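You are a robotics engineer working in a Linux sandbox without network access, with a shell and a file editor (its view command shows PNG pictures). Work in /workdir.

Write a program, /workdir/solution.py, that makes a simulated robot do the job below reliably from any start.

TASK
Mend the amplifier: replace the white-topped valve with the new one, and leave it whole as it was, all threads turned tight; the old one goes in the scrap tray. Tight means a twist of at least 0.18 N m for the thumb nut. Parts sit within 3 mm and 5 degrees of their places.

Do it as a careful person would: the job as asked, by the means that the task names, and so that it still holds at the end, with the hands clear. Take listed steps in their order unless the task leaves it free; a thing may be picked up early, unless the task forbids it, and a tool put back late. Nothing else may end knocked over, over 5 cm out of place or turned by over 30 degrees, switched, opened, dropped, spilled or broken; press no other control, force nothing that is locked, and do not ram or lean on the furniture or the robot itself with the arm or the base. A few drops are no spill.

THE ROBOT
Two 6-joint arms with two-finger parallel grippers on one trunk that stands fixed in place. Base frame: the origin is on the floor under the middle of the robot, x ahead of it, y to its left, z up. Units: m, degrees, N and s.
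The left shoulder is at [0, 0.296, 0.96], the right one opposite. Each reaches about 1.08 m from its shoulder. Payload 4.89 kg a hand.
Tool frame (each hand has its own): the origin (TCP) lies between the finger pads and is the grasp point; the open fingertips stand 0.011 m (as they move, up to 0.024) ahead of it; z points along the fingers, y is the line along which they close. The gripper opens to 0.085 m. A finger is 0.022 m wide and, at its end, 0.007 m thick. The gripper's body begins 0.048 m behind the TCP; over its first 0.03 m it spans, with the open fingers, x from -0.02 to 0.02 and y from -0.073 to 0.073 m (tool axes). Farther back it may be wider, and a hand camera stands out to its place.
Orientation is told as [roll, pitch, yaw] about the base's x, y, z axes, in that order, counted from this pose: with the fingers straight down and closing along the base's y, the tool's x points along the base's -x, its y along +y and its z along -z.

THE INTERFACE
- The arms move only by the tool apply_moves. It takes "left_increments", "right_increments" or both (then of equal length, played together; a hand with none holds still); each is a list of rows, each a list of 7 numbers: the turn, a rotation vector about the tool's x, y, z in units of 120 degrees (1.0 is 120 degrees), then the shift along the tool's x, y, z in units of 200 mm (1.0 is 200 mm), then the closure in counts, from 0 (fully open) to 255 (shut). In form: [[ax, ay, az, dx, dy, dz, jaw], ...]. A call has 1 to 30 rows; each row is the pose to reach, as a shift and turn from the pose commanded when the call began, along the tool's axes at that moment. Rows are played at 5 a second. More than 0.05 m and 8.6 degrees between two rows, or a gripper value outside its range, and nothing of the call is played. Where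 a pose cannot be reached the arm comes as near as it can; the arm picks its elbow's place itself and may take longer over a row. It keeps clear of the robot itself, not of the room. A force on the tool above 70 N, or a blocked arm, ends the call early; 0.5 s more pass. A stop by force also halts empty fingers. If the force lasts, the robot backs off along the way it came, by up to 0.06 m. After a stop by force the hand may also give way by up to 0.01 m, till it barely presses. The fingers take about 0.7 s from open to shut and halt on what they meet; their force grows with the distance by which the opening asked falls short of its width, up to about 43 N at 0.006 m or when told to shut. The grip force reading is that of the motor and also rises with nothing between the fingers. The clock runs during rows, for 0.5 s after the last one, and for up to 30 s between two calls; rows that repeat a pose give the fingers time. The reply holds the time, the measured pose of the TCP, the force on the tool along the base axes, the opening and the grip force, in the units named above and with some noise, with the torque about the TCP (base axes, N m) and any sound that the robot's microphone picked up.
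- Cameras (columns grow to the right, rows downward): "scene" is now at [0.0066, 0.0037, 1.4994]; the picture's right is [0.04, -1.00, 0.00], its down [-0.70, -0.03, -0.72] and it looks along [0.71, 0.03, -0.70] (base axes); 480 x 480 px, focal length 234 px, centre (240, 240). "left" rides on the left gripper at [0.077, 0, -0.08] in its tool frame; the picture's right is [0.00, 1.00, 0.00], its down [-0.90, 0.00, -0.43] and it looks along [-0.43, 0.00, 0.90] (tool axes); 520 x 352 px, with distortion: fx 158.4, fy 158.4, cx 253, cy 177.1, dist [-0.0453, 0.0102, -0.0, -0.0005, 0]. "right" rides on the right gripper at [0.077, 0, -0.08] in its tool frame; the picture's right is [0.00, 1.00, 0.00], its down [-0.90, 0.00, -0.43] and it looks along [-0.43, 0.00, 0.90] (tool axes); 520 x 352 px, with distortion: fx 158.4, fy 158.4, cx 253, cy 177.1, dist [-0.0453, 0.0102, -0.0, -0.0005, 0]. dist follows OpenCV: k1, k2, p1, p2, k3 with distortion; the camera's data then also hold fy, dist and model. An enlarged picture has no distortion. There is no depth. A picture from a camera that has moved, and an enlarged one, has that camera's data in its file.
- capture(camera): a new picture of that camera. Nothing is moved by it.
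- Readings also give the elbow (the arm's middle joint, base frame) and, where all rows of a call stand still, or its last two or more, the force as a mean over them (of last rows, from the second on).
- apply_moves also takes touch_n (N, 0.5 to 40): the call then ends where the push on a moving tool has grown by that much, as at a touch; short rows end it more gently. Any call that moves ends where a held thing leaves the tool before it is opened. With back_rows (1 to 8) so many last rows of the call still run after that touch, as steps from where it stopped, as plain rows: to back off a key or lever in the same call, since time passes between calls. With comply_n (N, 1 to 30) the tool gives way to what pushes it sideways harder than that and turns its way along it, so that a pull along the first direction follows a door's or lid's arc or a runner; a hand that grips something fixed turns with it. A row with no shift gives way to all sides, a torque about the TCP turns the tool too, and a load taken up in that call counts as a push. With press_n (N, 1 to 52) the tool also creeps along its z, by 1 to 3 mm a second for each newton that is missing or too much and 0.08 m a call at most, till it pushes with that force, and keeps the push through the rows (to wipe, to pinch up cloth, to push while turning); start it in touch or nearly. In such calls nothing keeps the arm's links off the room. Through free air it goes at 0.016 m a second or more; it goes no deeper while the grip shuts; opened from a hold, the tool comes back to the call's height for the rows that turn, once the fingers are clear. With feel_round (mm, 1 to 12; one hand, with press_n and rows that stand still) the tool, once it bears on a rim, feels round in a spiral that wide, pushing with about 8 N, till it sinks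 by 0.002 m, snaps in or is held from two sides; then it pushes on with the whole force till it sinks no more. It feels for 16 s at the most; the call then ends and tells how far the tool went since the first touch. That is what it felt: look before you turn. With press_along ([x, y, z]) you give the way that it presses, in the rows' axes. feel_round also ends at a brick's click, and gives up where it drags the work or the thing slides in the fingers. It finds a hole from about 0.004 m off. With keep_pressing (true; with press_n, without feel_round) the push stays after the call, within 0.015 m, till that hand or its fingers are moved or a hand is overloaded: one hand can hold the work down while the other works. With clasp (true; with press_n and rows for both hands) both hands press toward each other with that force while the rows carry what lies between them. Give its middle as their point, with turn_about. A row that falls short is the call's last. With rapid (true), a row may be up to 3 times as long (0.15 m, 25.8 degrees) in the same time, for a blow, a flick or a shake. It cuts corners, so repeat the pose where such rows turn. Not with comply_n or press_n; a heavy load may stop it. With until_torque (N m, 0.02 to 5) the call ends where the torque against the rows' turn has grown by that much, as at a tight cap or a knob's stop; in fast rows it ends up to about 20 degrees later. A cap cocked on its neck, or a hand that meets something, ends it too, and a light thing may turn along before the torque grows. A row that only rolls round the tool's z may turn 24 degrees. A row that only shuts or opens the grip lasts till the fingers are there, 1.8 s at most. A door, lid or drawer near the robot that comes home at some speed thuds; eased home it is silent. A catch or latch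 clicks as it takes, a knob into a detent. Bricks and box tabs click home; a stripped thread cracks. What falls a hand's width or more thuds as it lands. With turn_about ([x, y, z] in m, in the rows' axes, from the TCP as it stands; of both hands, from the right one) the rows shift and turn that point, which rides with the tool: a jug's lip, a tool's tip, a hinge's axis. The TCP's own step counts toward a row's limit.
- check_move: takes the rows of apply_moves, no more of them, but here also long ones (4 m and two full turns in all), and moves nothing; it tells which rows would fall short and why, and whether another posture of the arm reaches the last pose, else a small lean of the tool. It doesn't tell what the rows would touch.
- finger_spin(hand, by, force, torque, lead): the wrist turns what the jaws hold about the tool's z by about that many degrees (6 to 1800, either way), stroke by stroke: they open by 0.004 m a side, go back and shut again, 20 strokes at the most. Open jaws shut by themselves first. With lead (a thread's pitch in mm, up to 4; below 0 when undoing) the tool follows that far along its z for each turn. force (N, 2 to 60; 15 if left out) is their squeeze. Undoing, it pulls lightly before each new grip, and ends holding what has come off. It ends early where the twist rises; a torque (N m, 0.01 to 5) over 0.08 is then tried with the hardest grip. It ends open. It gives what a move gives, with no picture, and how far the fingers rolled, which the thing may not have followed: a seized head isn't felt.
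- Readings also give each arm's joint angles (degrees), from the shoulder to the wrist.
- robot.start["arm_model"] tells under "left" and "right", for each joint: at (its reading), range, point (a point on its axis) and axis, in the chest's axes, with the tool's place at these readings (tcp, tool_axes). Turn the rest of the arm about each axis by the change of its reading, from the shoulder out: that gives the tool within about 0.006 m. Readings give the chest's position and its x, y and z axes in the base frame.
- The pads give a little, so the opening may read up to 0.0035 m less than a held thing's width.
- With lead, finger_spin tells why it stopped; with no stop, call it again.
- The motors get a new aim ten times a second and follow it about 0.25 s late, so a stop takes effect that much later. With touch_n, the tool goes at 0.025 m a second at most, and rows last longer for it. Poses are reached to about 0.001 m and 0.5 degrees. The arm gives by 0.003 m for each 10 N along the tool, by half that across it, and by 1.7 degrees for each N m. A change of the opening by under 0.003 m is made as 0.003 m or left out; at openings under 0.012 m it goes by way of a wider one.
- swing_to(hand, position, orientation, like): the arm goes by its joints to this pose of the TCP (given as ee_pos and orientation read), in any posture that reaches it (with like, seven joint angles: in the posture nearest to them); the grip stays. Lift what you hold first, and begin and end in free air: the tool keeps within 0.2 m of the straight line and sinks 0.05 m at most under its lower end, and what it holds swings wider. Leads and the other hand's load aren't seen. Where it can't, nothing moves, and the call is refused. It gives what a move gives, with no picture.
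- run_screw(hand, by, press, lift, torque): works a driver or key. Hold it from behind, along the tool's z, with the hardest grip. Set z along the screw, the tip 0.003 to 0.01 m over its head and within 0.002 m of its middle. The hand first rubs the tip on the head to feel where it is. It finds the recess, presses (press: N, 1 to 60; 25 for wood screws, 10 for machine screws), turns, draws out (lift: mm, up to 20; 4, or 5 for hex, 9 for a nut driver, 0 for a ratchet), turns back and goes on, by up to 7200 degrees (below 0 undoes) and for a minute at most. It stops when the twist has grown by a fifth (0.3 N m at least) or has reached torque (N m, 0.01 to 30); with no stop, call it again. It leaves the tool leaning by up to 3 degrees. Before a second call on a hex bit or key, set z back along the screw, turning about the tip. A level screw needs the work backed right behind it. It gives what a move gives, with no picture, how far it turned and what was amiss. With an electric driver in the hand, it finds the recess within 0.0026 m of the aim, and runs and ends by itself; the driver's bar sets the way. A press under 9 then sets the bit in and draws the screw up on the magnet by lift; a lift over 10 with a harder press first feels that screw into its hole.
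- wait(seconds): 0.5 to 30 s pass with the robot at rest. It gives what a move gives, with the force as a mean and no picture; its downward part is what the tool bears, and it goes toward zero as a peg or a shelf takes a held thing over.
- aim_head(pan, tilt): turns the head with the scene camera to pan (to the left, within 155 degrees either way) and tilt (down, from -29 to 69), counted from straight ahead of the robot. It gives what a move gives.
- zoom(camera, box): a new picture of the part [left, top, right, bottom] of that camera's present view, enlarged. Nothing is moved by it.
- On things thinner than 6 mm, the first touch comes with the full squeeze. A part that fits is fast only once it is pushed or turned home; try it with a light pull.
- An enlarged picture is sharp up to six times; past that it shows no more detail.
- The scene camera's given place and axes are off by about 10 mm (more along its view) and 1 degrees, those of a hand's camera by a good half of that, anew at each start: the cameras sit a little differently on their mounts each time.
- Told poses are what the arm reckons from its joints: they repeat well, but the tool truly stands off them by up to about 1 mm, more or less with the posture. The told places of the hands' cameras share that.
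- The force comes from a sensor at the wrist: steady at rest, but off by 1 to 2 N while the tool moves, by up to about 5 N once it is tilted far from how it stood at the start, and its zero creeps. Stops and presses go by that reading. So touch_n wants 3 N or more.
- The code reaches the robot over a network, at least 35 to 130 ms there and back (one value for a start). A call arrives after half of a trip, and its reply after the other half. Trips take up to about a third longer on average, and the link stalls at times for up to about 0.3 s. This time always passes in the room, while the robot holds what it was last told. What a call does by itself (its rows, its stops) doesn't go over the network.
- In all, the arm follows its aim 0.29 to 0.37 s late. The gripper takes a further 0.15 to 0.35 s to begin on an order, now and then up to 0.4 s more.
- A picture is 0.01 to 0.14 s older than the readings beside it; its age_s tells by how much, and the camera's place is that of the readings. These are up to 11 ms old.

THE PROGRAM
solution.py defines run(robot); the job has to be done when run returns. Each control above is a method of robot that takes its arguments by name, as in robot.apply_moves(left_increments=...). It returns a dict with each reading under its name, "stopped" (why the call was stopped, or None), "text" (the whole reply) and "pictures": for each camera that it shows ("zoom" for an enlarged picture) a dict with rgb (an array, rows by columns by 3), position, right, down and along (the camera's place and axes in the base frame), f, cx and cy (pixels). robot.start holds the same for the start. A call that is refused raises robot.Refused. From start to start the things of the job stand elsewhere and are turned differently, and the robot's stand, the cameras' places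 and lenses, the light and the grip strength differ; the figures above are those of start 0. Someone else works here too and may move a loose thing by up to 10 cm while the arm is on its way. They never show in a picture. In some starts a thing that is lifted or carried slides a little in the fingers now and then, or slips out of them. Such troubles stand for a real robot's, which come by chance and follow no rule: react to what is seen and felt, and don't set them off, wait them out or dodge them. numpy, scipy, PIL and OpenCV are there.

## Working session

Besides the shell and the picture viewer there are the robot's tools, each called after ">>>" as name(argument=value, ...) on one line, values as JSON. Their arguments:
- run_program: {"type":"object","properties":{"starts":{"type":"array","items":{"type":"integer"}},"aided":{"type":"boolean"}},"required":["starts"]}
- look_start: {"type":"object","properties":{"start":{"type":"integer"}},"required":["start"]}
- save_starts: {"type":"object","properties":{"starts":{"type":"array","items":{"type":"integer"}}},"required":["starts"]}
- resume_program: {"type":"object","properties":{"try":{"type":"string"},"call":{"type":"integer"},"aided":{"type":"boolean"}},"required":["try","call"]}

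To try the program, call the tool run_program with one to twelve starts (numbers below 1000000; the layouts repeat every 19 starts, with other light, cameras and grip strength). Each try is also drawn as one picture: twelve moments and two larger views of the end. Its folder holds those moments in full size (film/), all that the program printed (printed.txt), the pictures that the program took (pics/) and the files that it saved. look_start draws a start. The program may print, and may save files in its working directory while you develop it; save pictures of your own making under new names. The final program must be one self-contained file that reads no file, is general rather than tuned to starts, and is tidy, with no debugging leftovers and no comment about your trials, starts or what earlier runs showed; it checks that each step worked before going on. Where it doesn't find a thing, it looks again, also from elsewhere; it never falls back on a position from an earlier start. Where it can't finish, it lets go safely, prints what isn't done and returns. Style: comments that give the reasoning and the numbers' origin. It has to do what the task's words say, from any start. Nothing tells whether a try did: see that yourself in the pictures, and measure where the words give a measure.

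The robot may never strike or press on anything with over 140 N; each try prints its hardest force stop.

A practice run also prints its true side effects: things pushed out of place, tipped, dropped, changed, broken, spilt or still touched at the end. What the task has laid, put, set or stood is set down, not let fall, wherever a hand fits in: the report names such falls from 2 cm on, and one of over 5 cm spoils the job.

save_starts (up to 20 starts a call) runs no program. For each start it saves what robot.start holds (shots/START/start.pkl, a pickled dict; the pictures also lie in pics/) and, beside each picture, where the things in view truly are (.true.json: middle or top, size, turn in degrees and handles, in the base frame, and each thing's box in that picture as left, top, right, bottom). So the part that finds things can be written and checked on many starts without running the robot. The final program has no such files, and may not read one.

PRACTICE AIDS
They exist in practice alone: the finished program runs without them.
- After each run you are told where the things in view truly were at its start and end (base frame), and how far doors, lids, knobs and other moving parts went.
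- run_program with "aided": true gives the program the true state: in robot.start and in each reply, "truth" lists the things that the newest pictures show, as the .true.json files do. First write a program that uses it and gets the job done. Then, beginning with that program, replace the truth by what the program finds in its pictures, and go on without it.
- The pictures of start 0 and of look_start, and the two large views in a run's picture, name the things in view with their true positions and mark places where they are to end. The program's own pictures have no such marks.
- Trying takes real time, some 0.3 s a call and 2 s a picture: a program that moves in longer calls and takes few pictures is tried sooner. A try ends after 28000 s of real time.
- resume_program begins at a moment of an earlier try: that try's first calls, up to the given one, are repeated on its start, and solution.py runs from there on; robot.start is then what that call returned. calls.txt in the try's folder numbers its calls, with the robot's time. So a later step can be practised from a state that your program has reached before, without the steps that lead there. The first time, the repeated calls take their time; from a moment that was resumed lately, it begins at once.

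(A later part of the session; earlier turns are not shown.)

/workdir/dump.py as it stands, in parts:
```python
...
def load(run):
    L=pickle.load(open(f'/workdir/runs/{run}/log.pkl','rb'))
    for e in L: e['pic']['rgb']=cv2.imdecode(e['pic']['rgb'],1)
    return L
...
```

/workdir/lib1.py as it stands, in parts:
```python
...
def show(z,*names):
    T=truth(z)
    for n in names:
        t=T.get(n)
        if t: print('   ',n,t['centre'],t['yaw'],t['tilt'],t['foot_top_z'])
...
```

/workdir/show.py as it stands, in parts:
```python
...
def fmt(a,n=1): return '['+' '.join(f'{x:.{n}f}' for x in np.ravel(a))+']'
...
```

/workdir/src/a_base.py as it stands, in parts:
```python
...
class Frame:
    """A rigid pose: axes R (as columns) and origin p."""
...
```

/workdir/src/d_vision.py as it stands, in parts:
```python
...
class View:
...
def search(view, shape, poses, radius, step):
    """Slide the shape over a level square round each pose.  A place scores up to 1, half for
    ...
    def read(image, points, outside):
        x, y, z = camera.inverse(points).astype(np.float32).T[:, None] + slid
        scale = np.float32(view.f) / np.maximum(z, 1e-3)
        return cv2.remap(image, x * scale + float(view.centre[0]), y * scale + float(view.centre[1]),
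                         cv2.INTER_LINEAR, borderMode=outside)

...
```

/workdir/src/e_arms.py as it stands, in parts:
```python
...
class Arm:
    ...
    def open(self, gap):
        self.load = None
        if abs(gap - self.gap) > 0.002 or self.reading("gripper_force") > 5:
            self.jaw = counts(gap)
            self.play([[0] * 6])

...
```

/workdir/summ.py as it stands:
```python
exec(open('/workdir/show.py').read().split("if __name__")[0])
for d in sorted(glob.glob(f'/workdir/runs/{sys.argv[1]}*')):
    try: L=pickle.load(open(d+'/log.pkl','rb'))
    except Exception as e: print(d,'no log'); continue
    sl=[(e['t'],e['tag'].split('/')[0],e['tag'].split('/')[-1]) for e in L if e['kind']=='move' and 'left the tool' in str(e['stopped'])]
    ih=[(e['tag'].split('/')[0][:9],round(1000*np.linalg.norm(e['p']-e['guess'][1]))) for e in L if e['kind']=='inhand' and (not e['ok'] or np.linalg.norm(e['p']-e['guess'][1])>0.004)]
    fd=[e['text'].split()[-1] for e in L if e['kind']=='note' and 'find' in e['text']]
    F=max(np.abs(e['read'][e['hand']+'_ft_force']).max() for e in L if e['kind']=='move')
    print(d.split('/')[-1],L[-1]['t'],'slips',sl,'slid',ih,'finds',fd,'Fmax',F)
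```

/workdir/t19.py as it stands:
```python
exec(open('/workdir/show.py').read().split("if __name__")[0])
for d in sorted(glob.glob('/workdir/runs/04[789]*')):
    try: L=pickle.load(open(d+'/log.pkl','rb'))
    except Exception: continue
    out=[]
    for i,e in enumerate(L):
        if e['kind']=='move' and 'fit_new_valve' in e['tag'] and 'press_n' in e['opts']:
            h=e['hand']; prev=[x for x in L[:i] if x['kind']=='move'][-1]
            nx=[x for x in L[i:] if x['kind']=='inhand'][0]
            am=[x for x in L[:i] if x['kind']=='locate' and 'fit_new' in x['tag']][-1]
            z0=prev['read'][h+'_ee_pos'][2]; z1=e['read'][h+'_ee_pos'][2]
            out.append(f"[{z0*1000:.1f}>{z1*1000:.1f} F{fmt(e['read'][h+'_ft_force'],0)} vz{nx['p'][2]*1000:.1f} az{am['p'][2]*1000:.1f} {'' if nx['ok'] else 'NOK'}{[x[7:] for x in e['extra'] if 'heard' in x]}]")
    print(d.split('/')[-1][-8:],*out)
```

>>> run_program(starts=[122,120,129,130,131,132,133,134,135,136,138,139])

```text
start 122: the program ran to its end; ended at 439 s after 218 calls; force stops 0; side effects: none; picture: runs/050_start122/film.png
truly, at the start (base frame, m): guitar amplifier middle [0.691, -0.035, 0.926], turned -102.0 degrees; valve cage middle [0.67, -0.03, 0.948], turned -102.0 degrees; brown output valve middle [0.661, -0.072, 0.934], turned -102.0 degrees; new valve middle [0.692, 0.156, 0.904], turned -81.0 degrees; thumb nut middle [0.67, -0.03, 0.998], turned -102.0 degrees; white-topped valve middle [0.679, 0.012, 0.937], turned -102.0 degrees; scrap top [0.78, 0.294, 0.854], turned -96.0 degrees; valve holder middle [0.692, 0.156, 0.861], turned -81.0 degrees; scrap tray middle [0.78, 0.294, 0.865], turned -96.0 degrees
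truly, at the end (base frame, m): guitar amplifier middle [0.691, -0.035, 0.926], turned -102.0 degrees; valve cage middle [0.67, -0.03, 0.948], turned -102.0 degrees; brown output valve middle [0.661, -0.072, 0.934], turned -102.0 degrees; new valve middle [0.678, 0.012, 0.937], turned -102.0 degrees; thumb nut middle [0.67, -0.03, 0.998], turned -100.0 degrees; white-topped valve middle [0.788, 0.297, 0.87], turned 72.0 degrees; scrap top [0.78, 0.294, 0.854], turned -96.0 degrees
truly, parts that move: a string tuning key turns from -3600 (shut) to 1080 (open) degrees: 0 at the start, 0 to 0 on the way, 0 at the end; d string tuning key turns from -3600 (shut) to 1080 (open) degrees: 0 at the start, 0 to 0 on the way, 0 at the end; tuner power key slides from 0 (shut) to 2 (open) mm: -0 at the start, -0 to -0 on the way, -0 at the end; low e string tuning key turns from -3600 (shut) to 1080 (open) degrees: 0 at the start, 0 to 0 on the way, 0 at the end
The amplifier is mended.
time 438.9

start 120: the program ran to its end; ended at 433 s after 225 calls; force stops 0; side effects: none; picture: runs/050_start120/film.png
truly, at the start (base frame, m): guitar amplifier middle [0.758, -0.148, 0.926], turned -78.0 degrees; valve cage middle [0.738, -0.153, 0.948], turned -78.0 degrees; brown output valve middle [0.747, -0.195, 0.934], turned -78.0 degrees; new valve middle [0.771, 0.058, 0.904], turned -97.0 degrees; thumb nut middle [0.738, -0.153, 0.998], turned -78.0 degrees; white-topped valve middle [0.729, -0.111, 0.937], turned -78.0 degrees; scrap top [0.761, 0.17, 0.854], turned -101.0 degrees
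truly, at the end (base frame, m): guitar amplifier middle [0.758, -0.148, 0.926], turned -78.0 degrees; valve cage middle [0.738, -0.152, 0.948], turned -79.0 degrees; brown output valve middle [0.747, -0.195, 0.934], turned -78.0 degrees; new valve middle [0.728, -0.111, 0.937], turned -78.0 degrees; thumb nut middle [0.738, -0.153, 0.998], turned -149.0 degrees; white-topped valve middle [0.761, 0.169, 0.87], turned 69.0 degrees; scrap top [0.761, 0.17, 0.854], turned -101.0 degrees
truly, parts that move: a string tuning key turns from -3600 (shut) to 1080 (open) degrees: 0 at the start, 0 to 0 on the way, 0 at the end; d string tuning key turns from -3600 (shut) to 1080 (open) degrees: 0 at the start, 0 to 0 on the way, 0 at the end; tuner power key slides from 0 (shut) to 2 (open) mm: -0 at the start, -0 to -0 on the way, -0 at the end; low e string tuning key turns from -3600 (shut) to 1080 (open) degrees: 0 at the start, 0 to 0 on the way, 0 at the end
The amplifier is mended.
time 432.8

start 129: the program ran to its end; ended at 453 s after 228 calls; force stops 0; side effects: none; picture: runs/050_start129/film.png
truly, at the start (base frame, m): guitar amplifier middle [0.711, -0.137, 0.926], turned -103.0 degrees; valve cage middle [0.691, -0.133, 0.948], turned -103.0 degrees; brown output valve middle [0.681, -0.175, 0.934], turned -103.0 degrees; new valve middle [0.74, 0.084, 0.904], turned -89.0 degrees; thumb nut middle [0.691, -0.133, 0.998], turned -103.0 degrees; white-topped valve middle [0.7, -0.091, 0.937], turned -103.0 degrees; scrap top [0.698, 0.21, 0.854], turned -86.0 degrees; scrap tray middle [0.698, 0.21, 0.865], turned -86.0 degrees; valve holder middle [0.74, 0.084, 0.861], turned -89.0 degrees
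truly, at the end (base frame, m): guitar amplifier middle [0.711, -0.137, 0.926], turned -103.0 degrees; valve cage middle [0.691, -0.133, 0.948], turned -103.0 degrees; brown output valve middle [0.681, -0.175, 0.934], turned -103.0 degrees; new valve middle [0.7, -0.091, 0.937], turned -103.0 degrees; thumb nut middle [0.691, -0.133, 0.998], turned -110.0 degrees; white-topped valve middle [0.707, 0.214, 0.87], turned 93.0 degrees; scrap top [0.698, 0.21, 0.854], turned -86.0 degrees
truly, parts that move: tuner power key slides from 0 (shut) to 2 (open) mm: -0 at the start, -0 to -0 on the way, -0 at the end; low e string tuning key turns from -3600 (shut) to 1080 (open) degrees: 0 at the start, 0 to 0 on the way, 0 at the end; a string tuning key turns from -3600 (shut) to 1080 (open) degrees: 0 at the start, 0 to 0 on the way, 0 at the end; d string tuning key turns from -3600 (shut) to 1080 (open) degrees: 0 at the start, 0 to 0 on the way, 0 at the end
The amplifier is mended.
time 452.8

start 130: the program ran to its end; ended at 434 s after 213 calls; force stops 0; side effects: none; picture: runs/050_start130/film.png
truly, at the start (base frame, m): guitar amplifier middle [0.726, -0.029, 0.926], turned -73.0 degrees; valve cage middle [0.706, -0.035, 0.948], turned -73.0 degrees; brown output valve middle [0.718, -0.076, 0.934], turned -73.0 degrees; new valve middle [0.767, 0.179, 0.904], turned -58.0 degrees; thumb nut middle [0.706, -0.035, 0.998], turned -73.0 degrees; white-topped valve middle [0.694, 0.006, 0.937], turned -73.0 degrees; scrap top [0.737, 0.405, 0.854], turned -108.0 degrees
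truly, at the end (base frame, m): guitar amplifier middle [0.726, -0.029, 0.926], turned -73.0 degrees; valve cage middle [0.706, -0.034, 0.948], turned -73.0 degrees; brown output valve middle [0.718, -0.076, 0.934], turned -73.0 degrees; new valve middle [0.693, 0.006, 0.937], turned -73.0 degrees; thumb nut middle [0.706, -0.035, 0.998], turned -60.0 degrees; white-topped valve middle [0.733, 0.407, 0.87], turned 72.0 degrees; scrap top [0.737, 0.405, 0.854], turned -108.0 degrees
truly, parts that move: tuner power key slides from 0 (shut) to 2 (open) mm: -0 at the start, -0 to -0 on the way, -0 at the end; low e string tuning key turns from -3600 (shut) to 1080 (open) degrees: 0 at the start, 0 to 0 on the way, 0 at the end; a string tuning key turns from -3600 (shut) to 1080 (open) degrees: 0 at the start, 0 to 0 on the way, 0 at the end; d string tuning key turns from -3600 (shut) to 1080 (open) degrees: 0 at the start, 0 to 0 on the way, 0 at the end
The amplifier is mended.
time 433.7

start 131: the program ran to its end; ended at 443 s after 218 calls; force stops 0; side effects: none; picture: runs/050_start131/film.png
truly, at the start (base frame, m): guitar amplifier middle [0.704, -0.223, 0.926], turned -98.0 degrees; valve cage middle [0.683, -0.22, 0.948], turned -98.0 degrees; brown output valve middle [0.677, -0.263, 0.934], turned -98.0 degrees; new valve middle [0.773, -0.027, 0.904], turned -111.0 degrees; thumb nut middle [0.683, -0.22, 0.998], turned -98.0 degrees; white-topped valve middle [0.689, -0.178, 0.937], turned -98.0 degrees; scrap top [0.669, 0.232, 0.854], turned -71.0 degrees; scrap tray middle [0.669, 0.232, 0.865], turned -71.0 degrees; valve holder middle [0.773, -0.027, 0.861], turned -111.0 degrees
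truly, at the end (base frame, m): guitar amplifier middle [0.704, -0.223, 0.926], turned -98.0 degrees; valve cage middle [0.683, -0.22, 0.948], turned -98.0 degrees; brown output valve middle [0.677, -0.263, 0.934], turned -98.0 degrees; new valve middle [0.689, -0.178, 0.937], turned -98.0 degrees; thumb nut middle [0.683, -0.22, 0.998], turned -115.0 degrees; white-topped valve middle [0.665, 0.233, 0.87], turned 109.0 degrees; scrap top [0.669, 0.232, 0.854], turned -71.0 degrees
truly, parts that move: a string tuning key turns from -3600 (shut) to 1080 (open) degrees: 0 at the start, 0 to 0 on the way, 0 at the end; tuner power key slides from 0 (shut) to 2 (open) mm: -0 at the start, -0 to -0 on the way, -0 at the end; low e string tuning key turns from -3600 (shut) to 1080 (open) degrees: 0 at the start, 0 to 0 on the way, 0 at the end; d string tuning key turns from -3600 (shut) to 1080 (open) degrees: 0 at the start, 0 to 0 on the way, 0 at the end
The amplifier is mended.
time 442.8

start 132: the program ran to its end; ended at 553 s after 273 calls; force stops 0; side effects: none; picture: runs/050_start132/film.png
truly, at the start (base frame, m): guitar amplifier middle [0.496, -0.204, 0.926], turned -75.0 degrees; valve cage middle [0.475, -0.209, 0.948], turned -75.0 degrees; brown output valve middle [0.486, -0.251, 0.934], turned -75.0 degrees; new valve middle [0.403, 0.058, 0.904], turned -82.0 degrees; thumb nut middle [0.475, -0.209, 0.998], turned -75.0 degrees; white-topped valve middle [0.464, -0.167, 0.937], turned -75.0 degrees; scrap top [0.546, 0.202, 0.854], turned -86.0 degrees; valve holder middle [0.403, 0.058, 0.861], turned -82.0 degrees; scrap tray middle [0.546, 0.202, 0.865], turned -86.0 degrees; offcut dish middle [0.705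, -0.03, 0.871], turned -90.0 degrees; fret wire box middle [0.74, 0.18, 0.863], turned -93.0 degrees
truly, at the end (base frame, m): guitar amplifier middle [0.496, -0.204, 0.926], turned -75.0 degrees; valve cage middle [0.476, -0.209, 0.948], turned -75.0 degrees; brown output valve middle [0.486, -0.251, 0.934], turned -75.0 degrees; new valve middle [0.464, -0.168, 0.937], turned -75.0 degrees; thumb nut middle [0.475, -0.209, 0.998], turned -74.0 degrees; white-topped valve middle [0.548, 0.201, 0.87], turned 93.0 degrees; scrap top [0.546, 0.202, 0.854], turned -86.0 degrees; scrap tray middle [0.546, 0.202, 0.865], turned -86.0 degrees
truly, parts that move: a string tuning key turns from -3600 (shut) to 1080 (open) degrees: 0 at the start, 0 to 0 on the way, 0 at the end; tuner power key slides from 0 (shut) to 2 (open) mm: -0 at the start, -0 to -0 on the way, -0 at the end; d string tuning key turns from -3600 (shut) to 1080 (open) degrees: 0 at the start, 0 to 0 on the way, 0 at the end; low e string tuning key turns from -3600 (shut) to 1080 (open) degrees: 0 at the start, 0 to 0 on the way, 0 at the end
168.0 take_off_cage/park_cage/carry_cage ['stopped in row 6 (right hand): the held thing left the tool; the commanded ']
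366.2 put_nut_back/start_nut/carry_nut/carry ['stopped in row 5 (right hand): the held thing left the tool; the commanded ']
399.7 put_nut_back/start_nut/carry_nut/carry ['stopped in row 5 (right hand): the held thing left the tool; the commanded ']
The amplifier is mended.
time 553.3

start 133: the program ran to its end; ended at 593 s after 312 calls; force stops 0; side effects: va nut on the floor; picture: runs/050_start133/film.png
truly, at the start (base frame, m): guitar amplifier middle [0.753, -0.169, 0.926], turned -87.0 degrees; valve cage middle [0.732, -0.17, 0.948], turned -87.0 degrees; brown output valve middle [0.734, -0.213, 0.934], turned -87.0 degrees; new valve middle [0.702, 0.025, 0.904], turned -98.0 degrees; thumb nut middle [0.732, -0.17, 0.998], turned -87.0 degrees; white-topped valve middle [0.73, -0.127, 0.937], turned -87.0 degrees; scrap top [0.781, 0.16, 0.854], turned -71.0 degrees
truly, at the end (base frame, m): guitar amplifier middle [0.753, -0.169, 0.926], turned -87.0 degrees; valve cage middle [0.732, -0.169, 0.948], turned -87.0 degrees; brown output valve middle [0.734, -0.213, 0.934], turned -87.0 degrees; new valve middle [0.73, -0.127, 0.937], turned -87.0 degrees; white-topped valve middle [0.774, 0.178, 0.87], turned 130.0 degrees; scrap top [0.779, 0.16, 0.854], turned -71.0 degrees
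truly, parts that move: a string tuning key turns from -3600 (shut) to 1080 (open) degrees: 0 at the start, 0 to 0 on the way, 0 at the end; d string tuning key turns from -3600 (shut) to 1080 (open) degrees: 0 at the start, 0 to 0 on the way, 0 at the end; tuner power key slides from 0 (shut) to 2 (open) mm: -0 at the start, -0 to -0 on the way, -0 at the end; low e string tuning key turns from -3600 (shut) to 1080 (open) degrees: 0 at the start, 0 to 0 on the way, 0 at the end
163.2 take_off_cage/park_cage/carry_cage ['stopped in row 6 (right hand): the held thing left the tool; the commanded ']
208.2 take_off_cage/park_cage/carry_cage ['stopped in row 5 (right hand): the held thing left the tool; the commanded ']
373.3 put_cage_back/seat_cage/carry_cage ['stopped in row 5 (right hand): the held thing left the tool; the commanded ']
444.3 put_nut_back/start_nut/carry_nut/carry ['heard: thud, thud', 'stopped in row 10 (right hand): the held thing left the tool; the commanded']
445.8 put_nut_back/find_nut/leads_to_nut ['heard: thud']
GAVE UP Trouble('the nut could not be gripped') ['run:1894', 'g:1995', 'put_nut_back:1493', 'pick:1148']
Stopped, because the nut could not be gripped. Not done: put the nut back and tighten it.
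time 593.3

start 134: the program ran to its end; ended at 426 s after 222 calls; force stops 0; side effects: none; picture: runs/050_start134/film.png
truly, at the start (base frame, m): guitar amplifier middle [0.633, -0.173, 0.926], turned -93.0 degrees; valve cage middle [0.612, -0.172, 0.948], turned -93.0 degrees; brown output valve middle [0.61, -0.214, 0.934], turned -93.0 degrees; new valve middle [0.606, 0.125, 0.904], turned -72.0 degrees; thumb nut middle [0.612, -0.172, 0.998], turned -93.0 degrees; white-topped valve middle [0.614, -0.129, 0.937], turned -93.0 degrees; scrap top [0.623, 0.242, 0.854], turned -84.0 degrees; valve holder middle [0.606, 0.125, 0.861], turned -72.0 degrees; scrap tray middle [0.623, 0.242, 0.865], turned -84.0 degrees
truly, at the end (base frame, m): guitar amplifier middle [0.633, -0.173, 0.926], turned -93.0 degrees; valve cage middle [0.611, -0.172, 0.948], turned -93.0 degrees; brown output valve middle [0.61, -0.215, 0.934], turned -93.0 degrees; new valve middle [0.614, -0.129, 0.937], turned -93.0 degrees; thumb nut middle [0.612, -0.172, 0.998], turned -114.0 degrees; white-topped valve middle [0.626, 0.244, 0.87], turned 95.0 degrees; scrap top [0.623, 0.243, 0.854], turned -84.0 degrees; scrap tray middle [0.623, 0.243, 0.865], turned -84.0 degrees
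truly, parts that move: tuner power key slides from 0 (shut) to 2 (open) mm: -0 at the start, -0 to -0 on the way, -0 at the end; low e string tuning key turns from -3600 (shut) to 1080 (open) degrees: 0 at the start, 0 to 0 on the way, 0 at the end; a string tuning key turns from -3600 (shut) to 1080 (open) degrees: 0 at the start, 0 to 0 on the way, 0 at the end; d string tuning key turns from -3600 (shut) to 1080 (open) degrees: 0 at the start, 0 to 0 on the way, 0 at the end
The amplifier is mended.
time 426.3

start 135: the program ran to its end; ended at 448 s after 222 calls; force stops 0; side effects: none; picture: runs/050_start135/film.png
truly, at the start (base frame, m): guitar amplifier middle [0.637, -0.14, 0.926], turned -78.0 degrees; valve cage middle [0.617, -0.145, 0.948], turned -78.0 degrees; brown output valve middle [0.626, -0.187, 0.934], turned -78.0 degrees; new valve middle [0.78, 0.091, 0.904], turned -94.0 degrees; thumb nut middle [0.617, -0.145, 0.998], turned -78.0 degrees; white-topped valve middle [0.608, -0.103, 0.937], turned -78.0 degrees; scrap top [0.677, 0.293, 0.854], turned -120.0 degrees
truly, at the end (base frame, m): guitar amplifier middle [0.637, -0.14, 0.926], turned -78.0 degrees; valve cage middle [0.617, -0.144, 0.948], turned -78.0 degrees; brown output valve middle [0.626, -0.187, 0.934], turned -78.0 degrees; new valve middle [0.607, -0.103, 0.937], turned -78.0 degrees; thumb nut middle [0.617, -0.145, 0.998], turned -63.0 degrees; white-topped valve middle [0.689, 0.288, 0.87], turned 60.0 degrees; scrap top [0.677, 0.293, 0.854], turned -120.0 degrees
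truly, parts that move: tuner power key slides from 0 (shut) to 2 (open) mm: -0 at the start, -0 to -0 on the way, -0 at the end; low e string tuning key turns from -3600 (shut) to 1080 (open) degrees: 0 at the start, 0 to 0 on the way, 0 at the end; a string tuning key turns from -3600 (shut) to 1080 (open) degrees: 0 at the start, 0 to 0 on the way, 0 at the end; d string tuning key turns from -3600 (shut) to 1080 (open) degrees: 0 at the start, 0 to 0 on the way, 0 at the end
The amplifier is mended.
time 447.8

start 136: the program ran to its end; ended at 502 s after 241 calls; force stops 0; side effects: none; picture: runs/050_start136/film.png
truly, at the start (base frame, m): guitar amplifier middle [0.678, -0.069, 0.926], turned -114.0 degrees; valve cage middle [0.659, -0.061, 0.948], turned -114.0 degrees; brown output valve middle [0.642, -0.1, 0.934], turned -114.0 degrees; new valve middle [0.667, 0.138, 0.904], turned -82.0 degrees; thumb nut middle [0.659, -0.061, 0.998], turned -114.0 degrees; white-topped valve middle [0.676, -0.021, 0.937], turned -114.0 degrees; scrap top [0.746, 0.277, 0.854], turned -78.0 degrees; valve holder middle [0.667, 0.138, 0.861], turned -82.0 degrees; scrap tray middle [0.746, 0.277, 0.865], turned -78.0 degrees
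truly, at the end (base frame, m): guitar amplifier middle [0.678, -0.069, 0.926], turned -114.0 degrees; valve cage middle [0.659, -0.06, 0.948], turned -114.0 degrees; brown output valve middle [0.642, -0.1, 0.934], turned -114.0 degrees; new valve middle [0.676, -0.021, 0.937], turned -114.0 degrees; thumb nut middle [0.659, -0.061, 0.998], turned -105.0 degrees; white-topped valve middle [0.748, 0.279, 0.87], turned 101.0 degrees; scrap top [0.746, 0.277, 0.854], turned -78.0 degrees
truly, parts that move: a string tuning key turns from -3600 (shut) to 1080 (open) degrees: 0 at the start, 0 to 0 on the way, 0 at the end; d string tuning key turns from -3600 (shut) to 1080 (open) degrees: 0 at the start, 0 to 0 on the way, 0 at the end; tuner power key slides from 0 (shut) to 2 (open) mm: -0 at the start, -0 to -0 on the way, -0 at the end; low e string tuning key turns from -3600 (shut) to 1080 (open) degrees: 0 at the start, 0 to 0 on the way, 0 at the end
342.8 put_nut_back/start_nut/carry_nut/carry ['stopped in row 5 (right hand): the held thing left the tool; the commanded ']
The amplifier is mended.
time 501.9

start 138: the program ran to its end; ended at 462 s after 223 calls; force stops 0; side effects: none; picture: runs/050_start138/film.png
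truly, at the start (base frame, m): guitar amplifier middle [0.651, -0.058, 0.926], turned -77.0 degrees; valve cage middle [0.63, -0.063, 0.948], turned -77.0 degrees; brown output valve middle [0.64, -0.105, 0.934], turned -77.0 degrees; new valve middle [0.601, 0.135, 0.904], turned -114.0 degrees; thumb nut middle [0.63, -0.063, 0.998], turned -77.0 degrees; white-topped valve middle [0.62, -0.021, 0.937], turned -77.0 degrees; scrap top [0.623, 0.297, 0.854], turned -71.0 degrees; valve holder middle [0.601, 0.135, 0.861], turned -114.0 degrees; scrap tray middle [0.623, 0.297, 0.865], turned -71.0 degrees
truly, at the end (base frame, m): guitar amplifier middle [0.651, -0.058, 0.926], turned -77.0 degrees; valve cage middle [0.629, -0.062, 0.948], turned -77.0 degrees; brown output valve middle [0.64, -0.105, 0.934], turned -77.0 degrees; new valve middle [0.62, -0.021, 0.937], turned -77.0 degrees; thumb nut middle [0.63, -0.063, 0.998], turned -87.0 degrees; white-topped valve middle [0.63, 0.286, 0.87], turned 108.0 degrees; scrap top [0.623, 0.297, 0.854], turned -71.0 degrees; scrap tray middle [0.623, 0.297, 0.865], turned -71.0 degrees
truly, parts that move: a string tuning key turns from -3600 (shut) to 1080 (open) degrees: 0 at the start, 0 to 0 on the way, 0 at the end; d string tuning key turns from -3600 (shut) to 1080 (open) degrees: 0 at the start, 0 to 0 on the way, 0 at the end; tuner power key slides from 0 (shut) to 2 (open) mm: -0 at the start, -0 to -0 on the way, -0 at the end; low e string tuning key turns from -3600 (shut) to 1080 (open) degrees: 0 at the start, 0 to 0 on the way, 0 at the end
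The amplifier is mended.
time 462.2

start 139: the program ran to its end; ended at 484 s after 236 calls; force stops 0; side effects: none; picture: runs/050_start139/film.png
truly, at the start (base frame, m): guitar amplifier middle [0.758, -0.148, 0.926], turned -78.0 degrees; valve cage middle [0.738, -0.153, 0.948], turned -78.0 degrees; brown output valve middle [0.747, -0.195, 0.934], turned -78.0 degrees; new valve middle [0.771, 0.058, 0.904], turned -97.0 degrees; thumb nut middle [0.738, -0.153, 0.998], turned -78.0 degrees; white-topped valve middle [0.729, -0.111, 0.937], turned -78.0 degrees; scrap top [0.761, 0.17, 0.854], turned -101.0 degrees
truly, at the end (base frame, m): guitar amplifier middle [0.758, -0.148, 0.926], turned -78.0 degrees; valve cage middle [0.738, -0.152, 0.948], turned -78.0 degrees; brown output valve middle [0.747, -0.195, 0.934], turned -78.0 degrees; new valve middle [0.729, -0.111, 0.937], turned -78.0 degrees; thumb nut middle [0.738, -0.153, 0.998], turned -68.0 degrees; white-topped valve middle [0.766, 0.169, 0.87], turned 69.0 degrees; scrap top [0.761, 0.17, 0.854], turned -101.0 degrees
truly, parts that move: a string tuning key turns from -3600 (shut) to 1080 (open) degrees: 0 at the start, 0 to 0 on the way, 0 at the end; d string tuning key turns from -3600 (shut) to 1080 (open) degrees: 0 at the start, 0 to 0 on the way, 0 at the end; tuner power key slides from 0 (shut) to 2 (open) mm: -0 at the start, -0 to -0 on the way, -0 at the end; low e string tuning key turns from -3600 (shut) to 1080 (open) degrees: 0 at the start, 0 to 0 on the way, 0 at the end
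288.6 put_cage_back/seat_cage/carry_cage ['stopped in row 5 (right hand): the held thing left the tool; the commanded ']
The amplifier is mended.
time 483.5
```

```bash
cd /workdir && sed -i "s#runs/04\[789\]\*#runs/05*#" t19.py && python3 t19.py; python3 summ.py 050; python3 show.py 050_start133 all | grep -n "put_nut_back\|^[0-9]* 4[3-4][0-9]\." | head -40 | cut -c1-220
```

```text
start120 [975.1>964.2 F[0 1 23] vz891.1 az850.5 ['snap']]
start122 [975.3>963.5 F[-5 2 17] vz890.9 az850.1 ['snap']]
start129 [975.8>967.3 F[-6 -0 24] vz895.3 az849.5 []] [967.3>962.4 F[-1 -2 34] vz890.8 az849.5 ['snap']]
start130 [974.3>962.3 F[0 4 24] vz891.7 az849.2 ['snap']]
start131 [975.5>963.1 F[-4 4 24] vz890.2 az849.3 ['snap']]
start132 [976.5>963.5 F[-5 4 23] vz892.4 az850.9 ['snap']]
start133 [981.6>969.5 F[-0 2 24] vz890.7 az850.2 ['snap']]
start134 [973.1>961.2 F[-2 2 24] vz889.6 az848.8 ['snap']]
start135 [974.2>962.4 F[-1 1 23] vz889.3 az848.7 ['snap']]
start136 [975.0>962.1 F[-3 3 24] vz890.5 az849.7 ['snap']]
start138 [976.0>964.2 F[-0 2 24] vz890.9 az850.0 ['snap']]
start139 [975.3>961.8 F[-0 3 24] vz889.9 az849.0 ['snap']]
050_start120 432.8 slips [] slid [('put_cage_', 5)] finds [] Fmax 23.3
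050_start122 438.9 slips [] slid [] finds [] Fmax 17.3
050_start129 452.8 slips [] slid [] finds [] Fmax 33.6
050_start130 433.7 slips [] slid [] finds [] Fmax 24.5
050_start131 442.8 slips [] slid [] finds [] Fmax 24.3
050_start132 553.3 slips [(168.0, 'take_off_cage', 'carry_cage'), (366.2, 'put_nut_back', 'carry'), (399.7, 'put_nut_back', 'carry')] slid [] finds ['find_cage', 'find_nut', 'find_nut'] Fmax 23.1
050_start133 593.3 slips [(163.2, 'take_off_cage', 'carry_cage'), (208.2, 'take_off_cage', 'carry_cage'), (373.3, 'put_cage_back', 'carry_cage'), (444.3, 'put_nut_back', 'carry')] slid [('fit_new_v', 6)] finds ['find_cage', 'find_cage', 'find_cage', 'find_nut'] Fmax 24.5
050_start134 426.3 slips [] slid [] finds [] Fmax 24.1
050_start135 447.8 slips [] slid [] finds [] Fmax 22.6
050_start136 501.9 slips [(342.8, 'put_nut_back', 'carry')] slid [] finds ['find_nut'] Fmax 23.6
050_start138 462.2 slips [] slid [] finds [] Fmax 24.0
050_start139 483.5 slips [(288.6, 'put_cage_back', 'carry_cage')] slid [] finds ['find_cage'] Fmax 23.5
220:279 428.8 NOTE STATE 213 put_nut_back
221:280 430.6 pick r n1 [731.8 -168.9 1053.2] [-0.3 -0.2 -87.0] F[0.0 0.0 -0.7] Tz-0.02 g37.4/0   
222:281 434.7 pick/approach/travel r n17 [663.2 -393.4 936.2] [0.0 -0.2 2.8] F[-0.3 -0.3 0.7] Tz0.01 g37.4/0   
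223:283 434.7 put_nut_back/pick/watch/see LOC r r0.015 s=0.68 d[0.2 -0.3 0.9] 0.0 tilt0.0 
224:284 435.7 pick r n1 [663.2 -393.5 926.9] [0.2 0.2 2.8] F[-0.1 -0.2 0.3] Tz-0.01 g37.4/0   
225:285 438.6 pick r n11 [664.0 -394.3 876.2] [-0.3 0.0 2.8] F[0.1 -0.3 0.4] Tz0.01 g37.4/0 {'touch_n': 5}  
226:287 438.6 put_nut_back/pick/see LOC r r0.008 s=0.72 d[0.3 -0.1 0.4] 0.0 tilt0.0 
227:288 439.6 pick r n1 [664.1 -394.2 876.2] [0.2 -0.1 2.8] F[-0.2 -0.3 0.2] Tz0.01 g37.4/0   
228:289 441.6 pick r n1 [664.1 -394.3 876.3] [0.2 -0.2 2.8] F[-0.1 -0.2 0.7] Tz0.01 g24.1/34   
229:290 444.3 start_nut/carry_nut/carry r n30 [686.7 -365.4 1035.3] [0.0 0.0 2.8] F[-0.4 -0.3 0.1] Tz-0.01 g17.5/0  STOP ['heard: thud, thud', 'stopped in row 10 (right hand): the held thing left the tool; the commanded 
230:291 444.3 NOTE STATE 222 find_nut
231:292 445.8 find_nut/leads_to_nut r n1 [686.6 -365.4 1035.2] [0.0 0.0 2.8] F[-0.5 -0.6 0.2] Tz-0.01 g42.7/0   ['heard: thud']
232:293 447.1 find_nut/leads_to_nut/overlook/travel r n3 [656.3 -366.7 1100.0] [0.0 -0.1 2.7] F[0.2 0.2 -0.3] Tz0.0 g42.7/0   
233:295 448.7 find_nut/leads_to_nut/overlook/travel r n4 [737.1 -246.3 1100.5] [-0.1 0.1 2.8] F[-0.2 -0.5 -0.3] Tz0.0 g42.7/0   
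237:303 457.6 put_nut_back/find_nut LOC r rres s=0.31 d[2.1 -0.2 -1.9] -120.3 tilt39.5 
240:308 469.7 put_nut_back/find_nut LOC r rres s=0.28 d[-8.6 -16.2 -15.2] 29.3 tilt75.5 
243:313 482.6 put_nut_back/find_nut LOC r rres s=0.36 d[21.7 -12.9 17.8] 97.1 tilt47.4 
247:320 499.7 put_nut_back/find_nut LOC r rres s=0.47 d[-13.7 -5.7 9.3] -99.6 tilt13.1 
250:325 510.5 put_nut_back/find_nut LOC r rres s=0.47 d[1.1 -2.2 17.7] -19.4 tilt31.5 
254:332 523.4 put_nut_back/find_nut LOC r rres s=0.60 d[20.4 2.5 22.1] -100.0 tilt27.2 
257:336 529.1 put_nut_back/pick/watch/see LOC r r0.015 s=0.51 d[-8.3 -6.3 0.8] 0.0 tilt27.2 
259:339 530.4 put_nut_back/pick/watch/see LOC r r0.015 s=0.52 d[2.9 4.8 2.1] 0.0 tilt27.2 
262:343 534.3 put_nut_back/pick/see LOC r r0.008 s=0.44 d[1.8 2.1 -6.1] 0.0 tilt27.2 
268:350 541.5 put_nut_back/pick/watch/see LOC r r0.015 s=0.48 d[-4.2 1.7 2.0] 0.0 tilt27.2 
271:354 545.3 put_nut_back/pick/see LOC r r0.008 s=0.19 d[-8.4 -7.1 0.6] -0.0 tilt27.2 
274:358 548.3 put_nut_back/pick/watch/see LOC r r0.015 s=0.52 d[0.9 3.2 3.3] 0.0 tilt27.2 
277:362 552.0 put_nut_back/pick/see LOC r r0.008 s=0.55 d[2.1 2.5 -6.1] 0.0 tilt27.2 
283:369 558.3 put_nut_back/pick/watch/see LOC r r0.015 s=0.51 d[-2.3 -3.5 2.1] 0.0 tilt27.2 
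286:373 562.2 put_nut_back/pick/see LOC r r0.008 s=0.37 d[2.4 3.4 -5.0] 0.0 tilt27.2 
289:377 565.1 put_nut_back/pick/watch/see LOC r r0.015 s=0.50 d[-1.0 -0.9 0.7] 0.0 tilt27.2 
292:381 569.0 put_nut_back/pick/see LOC r r0.008 s=0.36 d[2.7 3.6 -5.4] 0.0 tilt27.2 
298:388 575.6 put_nut_back/pick/watch/see LOC r r0.015 s=0.54 d[1.3 2.4 3.2] 0.0 tilt27.2 
301:392 579.4 put_nut_back/pick/see LOC r r0.008 s=0.55 d[2.2 2.1 -5.6] 0.0 tilt27.2 
```

View /workdir/runs/050_start133/film.png

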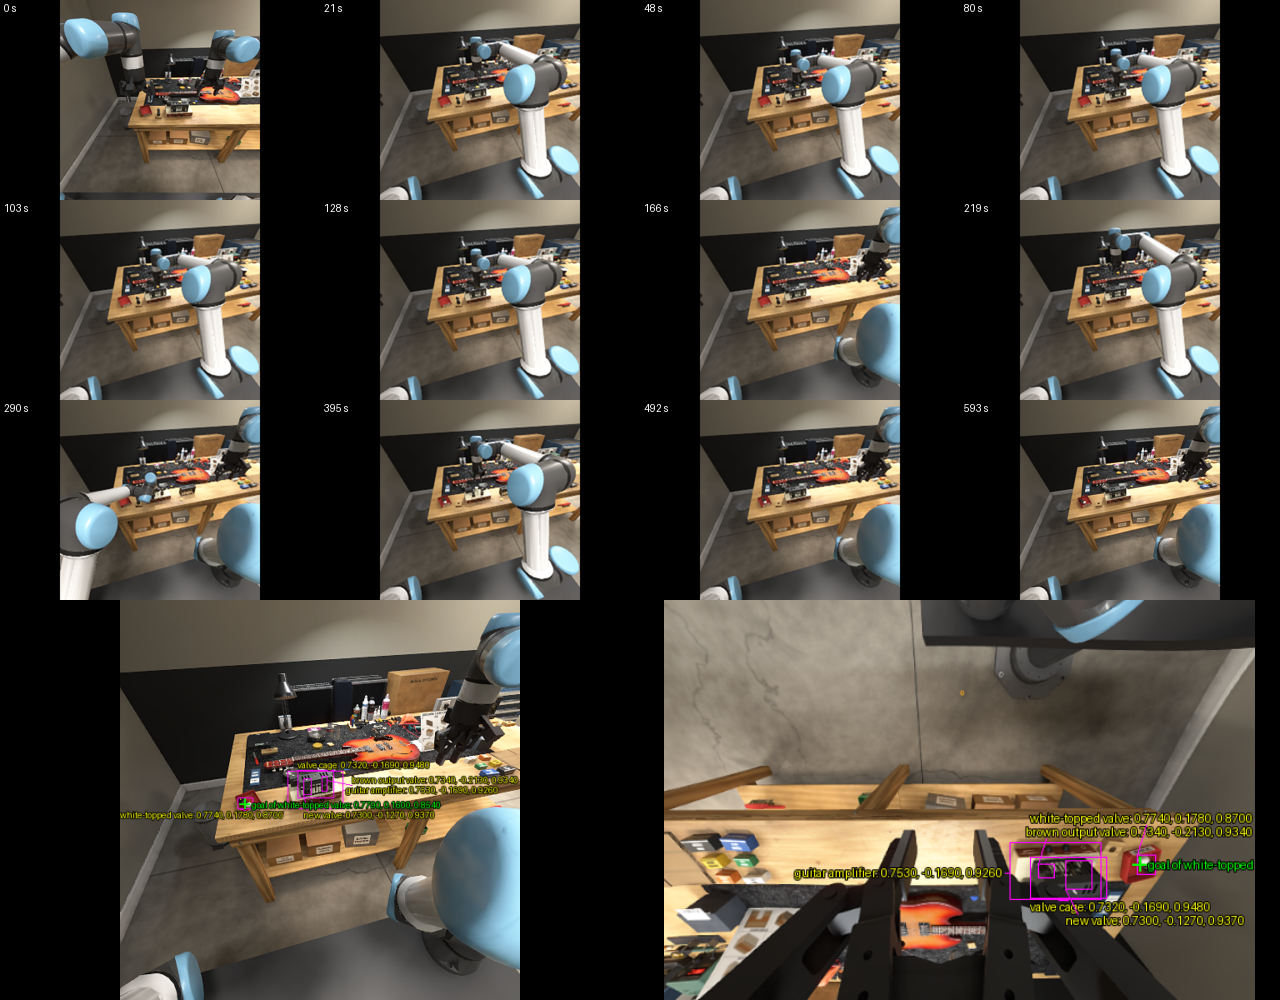

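```bash
cd /workdir && cat > t20.py <<'E'
exec(open('/workdir/show.py').read().split("if __name__")[0])
import os
for d in sorted(glob.glob('/workdir/runs/0*')):
    if not os.path.exists(d+'/log.pkl'): continue
    try: L=pickle.load(open(d+'/log.pkl','rb'))
    except Exception: continue
    pr=open(d+'/printed.txt').read() if os.path.exists(d+'/printed.txt') else ''
    for i,e in enumerate(L):
        if e['kind']=='move' and 'left the tool' in str(e['stopped']) and 'nut' in e['tag'].split('/',1)[-1] and 'cage' not in e['tag'].split('/')[-1]:
            h=e['hand']; p=np.array(e['read'][h+'_ee_pos'])
            prev=[x for x in L[:i] if x['kind']=='move'][-1]; p0=np.array(prev['read'][h+'_ee_pos'])
            res=[]
            for x in L[i:]:
                if x['kind']=='locate' and x.get('radius')=='res' and 'find_nut' in x['tag']: res.append(x)
                elif res and x['kind']=='move' and 'find_nut' not in x['tag']: break
            f=res[-1] if res else None
            import re
            row=re.search(r'row (\d+)',str(e['extra']))
            print(d.split('/')[-1],'INJ' if 'INJ' in pr else '   ',e['tag'].split('/')[0][:8],row and row.group(1),'from',fmt(p0*1000,0),'stop',fmt(p*1000,0),'found',(fmt(f['p']*1000,0),round(f['score'],2),round(Frame(f['R'],f['p']).tilt),'dist',round(1000*np.linalg.norm((f['p']-p)[:2]))) if f else None,'GAVEUP' if 'GAVE' in pr else '')
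E
python3 t20.py
```

```text
Traceback (most recent call last):
  File "/workdir/t20.py", line 9, in <module>
    if e['kind']=='move' and 'left the tool' in str(e['stopped']) and 'nut' in e['tag'].split('/',1)[-1] and 'cage' not in e['tag'].split('/')[-1]:
       ~^^^^^^^^
KeyError: 'kind'
```

```bash
cd /workdir && sed -i "s/    pr=open/    if not L or 'kind' not in L[0]: continue\n    pr=open/" t20.py && python3 t20.py 2>&1 | cut -c1-200
```

```text
016_start0     take_off 2 from [732 -168 1029] stop [732 -168 1042] found None 
016_start1     take_off 21 from [611 -172 1040] stop [693 -480 1040] found None 
026_start2     take_off 12 from [617 -145 1028] stop [675 -243 1034] found ('[664 -244 901]', 0.78, 0, 'dist', 11) 
028_start2     park_nut 27 from [745 -368 883] stop [741 -378 919] found None 
044_start57     take_off 30 from [731 -170 1028] stop [663 -394 1010] found ('[705 -512 864]', 0.72, 178, 'dist', 125) 
044_start57     take_off 5 from [705 -518 878] stop [705 -518 980] found ('[703 -512 864]', 0.73, 179, 'dist', 6) 
047_start69 INJ take_off 16 from [430 -124 1029] stop [432 -207 1035] found ('[434 -190 993]', 0.86, 1, 'dist', 17) GAVEUP
048_start107     take_off 8 from [428 -125 1029] stop [428 -155 1034] found ('[427 -141 993]', 0.86, 1, 'dist', 14) 
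048_start112     put_nut_ 9 from [633 -438 877] stop [639 -422 1035] found ('[631 -440 851]', 0.83, 1, 'dist', 19) 
049_start120     put_nut_ 7 from [669 -414 877] stop [668 -413 1030] found ('[628 -422 864]', 0.73, 179, 'dist', 41) 
049_start120     put_nut_ 4 from [661 -434 919] stop [665 -436 920] found ('[664 -436 850]', 0.84, 1, 'dist', 1) 
050_start132     put_nut_ 5 from [426 -411 877] stop [427 -411 974] found ('[421 -410 850]', 0.83, 1, 'dist', 6) 
050_start132     put_nut_ 5 from [422 -410 877] stop [421 -410 979] found ('[424 -405 849]', 0.83, 1, 'dist', 6) 
050_start133     put_nut_ 10 from [664 -394 876] stop [687 -365 1035] found ('[749 142 876]', 0.6, 27, 'dist', 511) GAVEUP
050_start136     put_nut_ 5 from [625 -286 878] stop [625 -286 968] found ('[630 -287 849]', 0.84, 1, 'dist', 5) 
```

```bash
cd /workdir && sed -n 1,140p src/c_things.py
```

```text
# ---------------------------------------------------------------- the things
# Sizes were measured on calibrated pictures.  Every shape has its origin in the middle of
# its foot, x away from the person who faces it and z up.  Colours are as a lamp lights them.

WOOD, CREAM, GREY, BLACK = (205, 160, 100), (205, 195, 160), (62, 62, 60), (35, 33, 30)
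PANEL, RED, BRASS, KNURL = (90, 38, 22), (140, 32, 30), (225, 180, 60), (150, 100, 15)
YELLOW, WHITE = (190, 150, 20), (190, 180, 165)
FACING_FRONT = ((0, 1, 0), (0, 0, 1))       # the plane of a ring on a front wall

CHASSIS_TOP, POST_TOP = 0.055, 0.152        # over the bench
CAGE_WIDTH, CAGE_LENGTH, CAGE_HEIGHT = 0.056, 0.156, 0.086
BAR_PITCH, BAR_WIDTH, BARS_MIDDLE = 0.01433, 0.003, 0.036      # the grids in its long walls
NUT_WIDTH, NUT_HEIGHT, KNURL_HEIGHT = 0.026, 0.014, 0.010
KNURL_MIDDLE = np.array([0, 0, 0.009])     # over the foot of the nut's collar
GLASS_WIDTH, VALVE_HEIGHT, PIN_LENGTH = 0.030, 0.092, 0.014
SOCKET_Y = 0.043                            # the sockets lie this far left and right of the post
HOLDER_TOP, TRAY_FLOOR = 0.022, 0.004


def nut_shape(ground=None):
    """A knurled disc on a narrower collar."""
    shape = Shape(2, grain=4, period=0).rod(0, 0, 13, 4, 14).rod(0, 0, 7, 0, 4)
    for z, radius in ((14, 13), (14, 3.2), (4, 13), (4, 7), (0, 7), (0, 3.2)):
        shape.ring((0, 0, z), radius)
    shape.paint_round(BRASS, 0, 0, 8, [14]).paint_round(KNURL, 0, 0, 13, [7, 11])
    return shape.paint_round(ground, 0, 0, 22, [0], 20) if ground else shape


def cage_shape(ground=None):
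    shape = Shape(4, grain=8, period=180).block(-28, 28, -78, 78, 0, 86, edges=False).outline(-28, 28, -78, 78, 86, 4)
    for y in (-57, -43, -29, 29, 43, 57):   # the slots in the top
        shape.edge((-14, y - 4, 86), (14, y - 4, 86)).edge((-14, y + 4, 86), (14, y + 4, 86))
        shape.ring((14, y, 86), 4, -60, 60).ring((-14, y, 86), 4, 120, 240)
    for side in (-1, 1):
        shape.edge((28 * side, -76, 0), (28 * side, 76, 0)).edge((-26, 78 * side, 0), (26, 78 * side, 0))
        shape.edge((28 * side, -78, 2), (28 * side, -78, 84)).edge((28 * side, 78, 2), (28 * side, 78, 84))
        shape.paint(GREY, [23 * side], np.linspace(-70, 70, 8), [86]).paint(GREY, [0], [18 * side, 70 * side], [86])
        shape.paint(BLACK, [28 * side], np.linspace(-70, 70, 8), [4, 74])
        shape.paint(BLACK, [-15, 15], [78 * side], [15, 45, 75])
        if ground:
            shape.paint(ground, [42 * side, 85 * side], np.linspace(-80, 80, 7), [0])
            shape.paint(ground, [-25, 0, 25], [92 * side, 110 * side], [0])
    return shape


def fallen_cage_shape(grids=False):
    """The grids tell its top from its rim when it lies on its side, but are too fine for a coarse search."""
    shape = cage_shape().plain()
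    shape.period, shape.sure = 360, 0.3     # many of its edges are dark on dark
    for x in (-28, 28) * grids:
        shape.edge((x, -76, 10), (x, 76, 10)).edge((x, -76, 62), (x, 76, 62))
        for y in (np.arange(10) - 4.5) * BAR_PITCH / MM:
            shape.edge((x, y - 1.5, 10), (x, y - 1.5, 62)).edge((x, y + 1.5, 10), (x, y + 1.5, 62))
    return shape


def valve_base():
    """Base, key dot and the lower mica disc; heights count from the pins' tips."""
    shape = Shape(2, grain=4).rod(0, 0, 16, 14.5, 36).ring((0, 0, 14.5), 16).ring((0, 0, 36), 16)
    shape.ring((-16.3, 0, 26), 3, axes=FACING_FRONT).paint(YELLOW, [-16.2], [-1, 1], [25, 27])
    shape.paint_round(BLACK, 0, 0, 16, [18, 33], 16)
    return shape.rod(0, 0, 13, 36, 88, edges=False).ring((0, 0, 41), 13.2)


def valve_shape(cap=BLACK):
    shape = valve_base().rod(0, 0, 15, 74, 82).paint_round(cap, 0, 0, 15, [79], 16)
    for y in (-6, 6):                       # the two fat pins are in front, under the dot
        shape.rod(-5.5, y, 2, 3, 14).ring((-5.5, y, 2), 1.9, 200, 340, FACING_FRONT)
    return shape.paint_round(BLACK, 0, 0, 13, [50, 60])


def holder_shape():
    shape = Shape(4, grain=4).block(-30, 30, -30, 30, 0, 22)
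    return shape.paint_round(WOOD, 0, 0, 25, [22], 20).paint_round(WOOD, 0, 0, 50, [0], 12)


def tray_shape():
    shape = Shape(5, grain=10, period=180).outline(-67.5, 67.5, -50, 50, 30, 6).outline(-66, 66, -49, 49, 1, 8)
    shape.block(-66, 66, -49, 49, 0, 4, edges=False).paint(RED, np.linspace(-50, 50, 6), [-33, -11, 11, 33], [4])
    for side in (-1, 1):
        shape.block(*sorted((64.5 * side, 67.5 * side)), -50, 50, 0, 30, edges=False)
        shape.block(-67.5, 67.5, *sorted((47 * side, 50 * side)), 0, 30, edges=False)
        shape.paint(RED, np.linspace(-55, 55, 6), [47 * side, 50 * side], [18])
        shape.paint(RED, [64.5 * side], [-30, 0, 30], [18])
        shape.paint(WOOD, np.linspace(-60, 60, 7), [66 * side], [0]).paint(WOOD, [84 * side], [-40, -13, 13, 40], [0])
    return shape


def chassis_shape():
    """The amplifier without valves, cage and nut; its origin lies under the post."""
    shape = Shape(5, grain=10).block(-40, 95, -124, 124, 8, 55, edges=False)
    shape.outline(-39.6, 94.4, -123.8, 123.8, 53.5, 6)
    shape.edge((-40.3, -116, 50.5), (-40.3, 116, 50.5)).edge((-40.3, -116, 12), (-40.3, 116, 12))
    shape.block(62.5, 84, 40, 110, 55, 104.5).block(62.5, 84, -110, -59, 55, 94.5)      # transformers
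    shape.rod(73.5, -5, 13, 55, 99.5).ring((73.5, -5, 99.5), 13)                        # capacitor
    shape.rod(0, 0, 4, 55, 140).rod(0, 0, 3, 140, 152, edges=False)                     # post
    for y in (-20, 35):
        shape.block(-54, -40, y - 10, y + 10, 18, 38, edges=False)                      # knobs
    sockets = Shape(2.5)
    for y in (-43, 43):
        sockets.ring((0, y, 55.2), 18.5).ring((-21.2, y, 55), 2.4)
        for side in (-1, 1):
            sockets.ring((-5.5, y + 6 * side, 55.2), 2.7).ring((6, y + 5.6 * side, 55.2), 2.2)
    shape.paint(CREAM, [-25, 0, 25, 48], [-112, -95, 95, 112], [55]).paint(CREAM, [-34], np.linspace(-70, 70, 6), [55])
    shape.paint(PANEL, [-40], [-110, -60, -45, 5, 60, 75, 110], [20, 33]).paint(GREY, [73], [55, 75, 95], [104.5])
    shape.paint(WOOD, [-75], np.linspace(-110, 110, 8), [0]).paint(WOOD, [-30, 10, 50], [-145, 145], [0])
    return shape.add(sockets)


def amplifier_shape(valves=(-1, 1), cage=False, nut=False):
    shape = chassis_shape()
    for side in valves:
        shape.add(valve_base(), (0, side * SOCKET_Y / MM, (CHASSIS_TOP - PIN_LENGTH) / MM))
    if cage:
        shape.add(cage_shape(), (0, 0, CHASSIS_TOP / MM))
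    if nut:
        shape.add(nut_shape(), (0, 0, (CHASSIS_TOP + CAGE_HEIGHT) / MM))
    return shape


def spare_shape():
    """The new valve as it stands in its holder."""
    return holder_shape().add(valve_shape(), (0, 0, (HOLDER_TOP - PIN_LENGTH) / MM))
```

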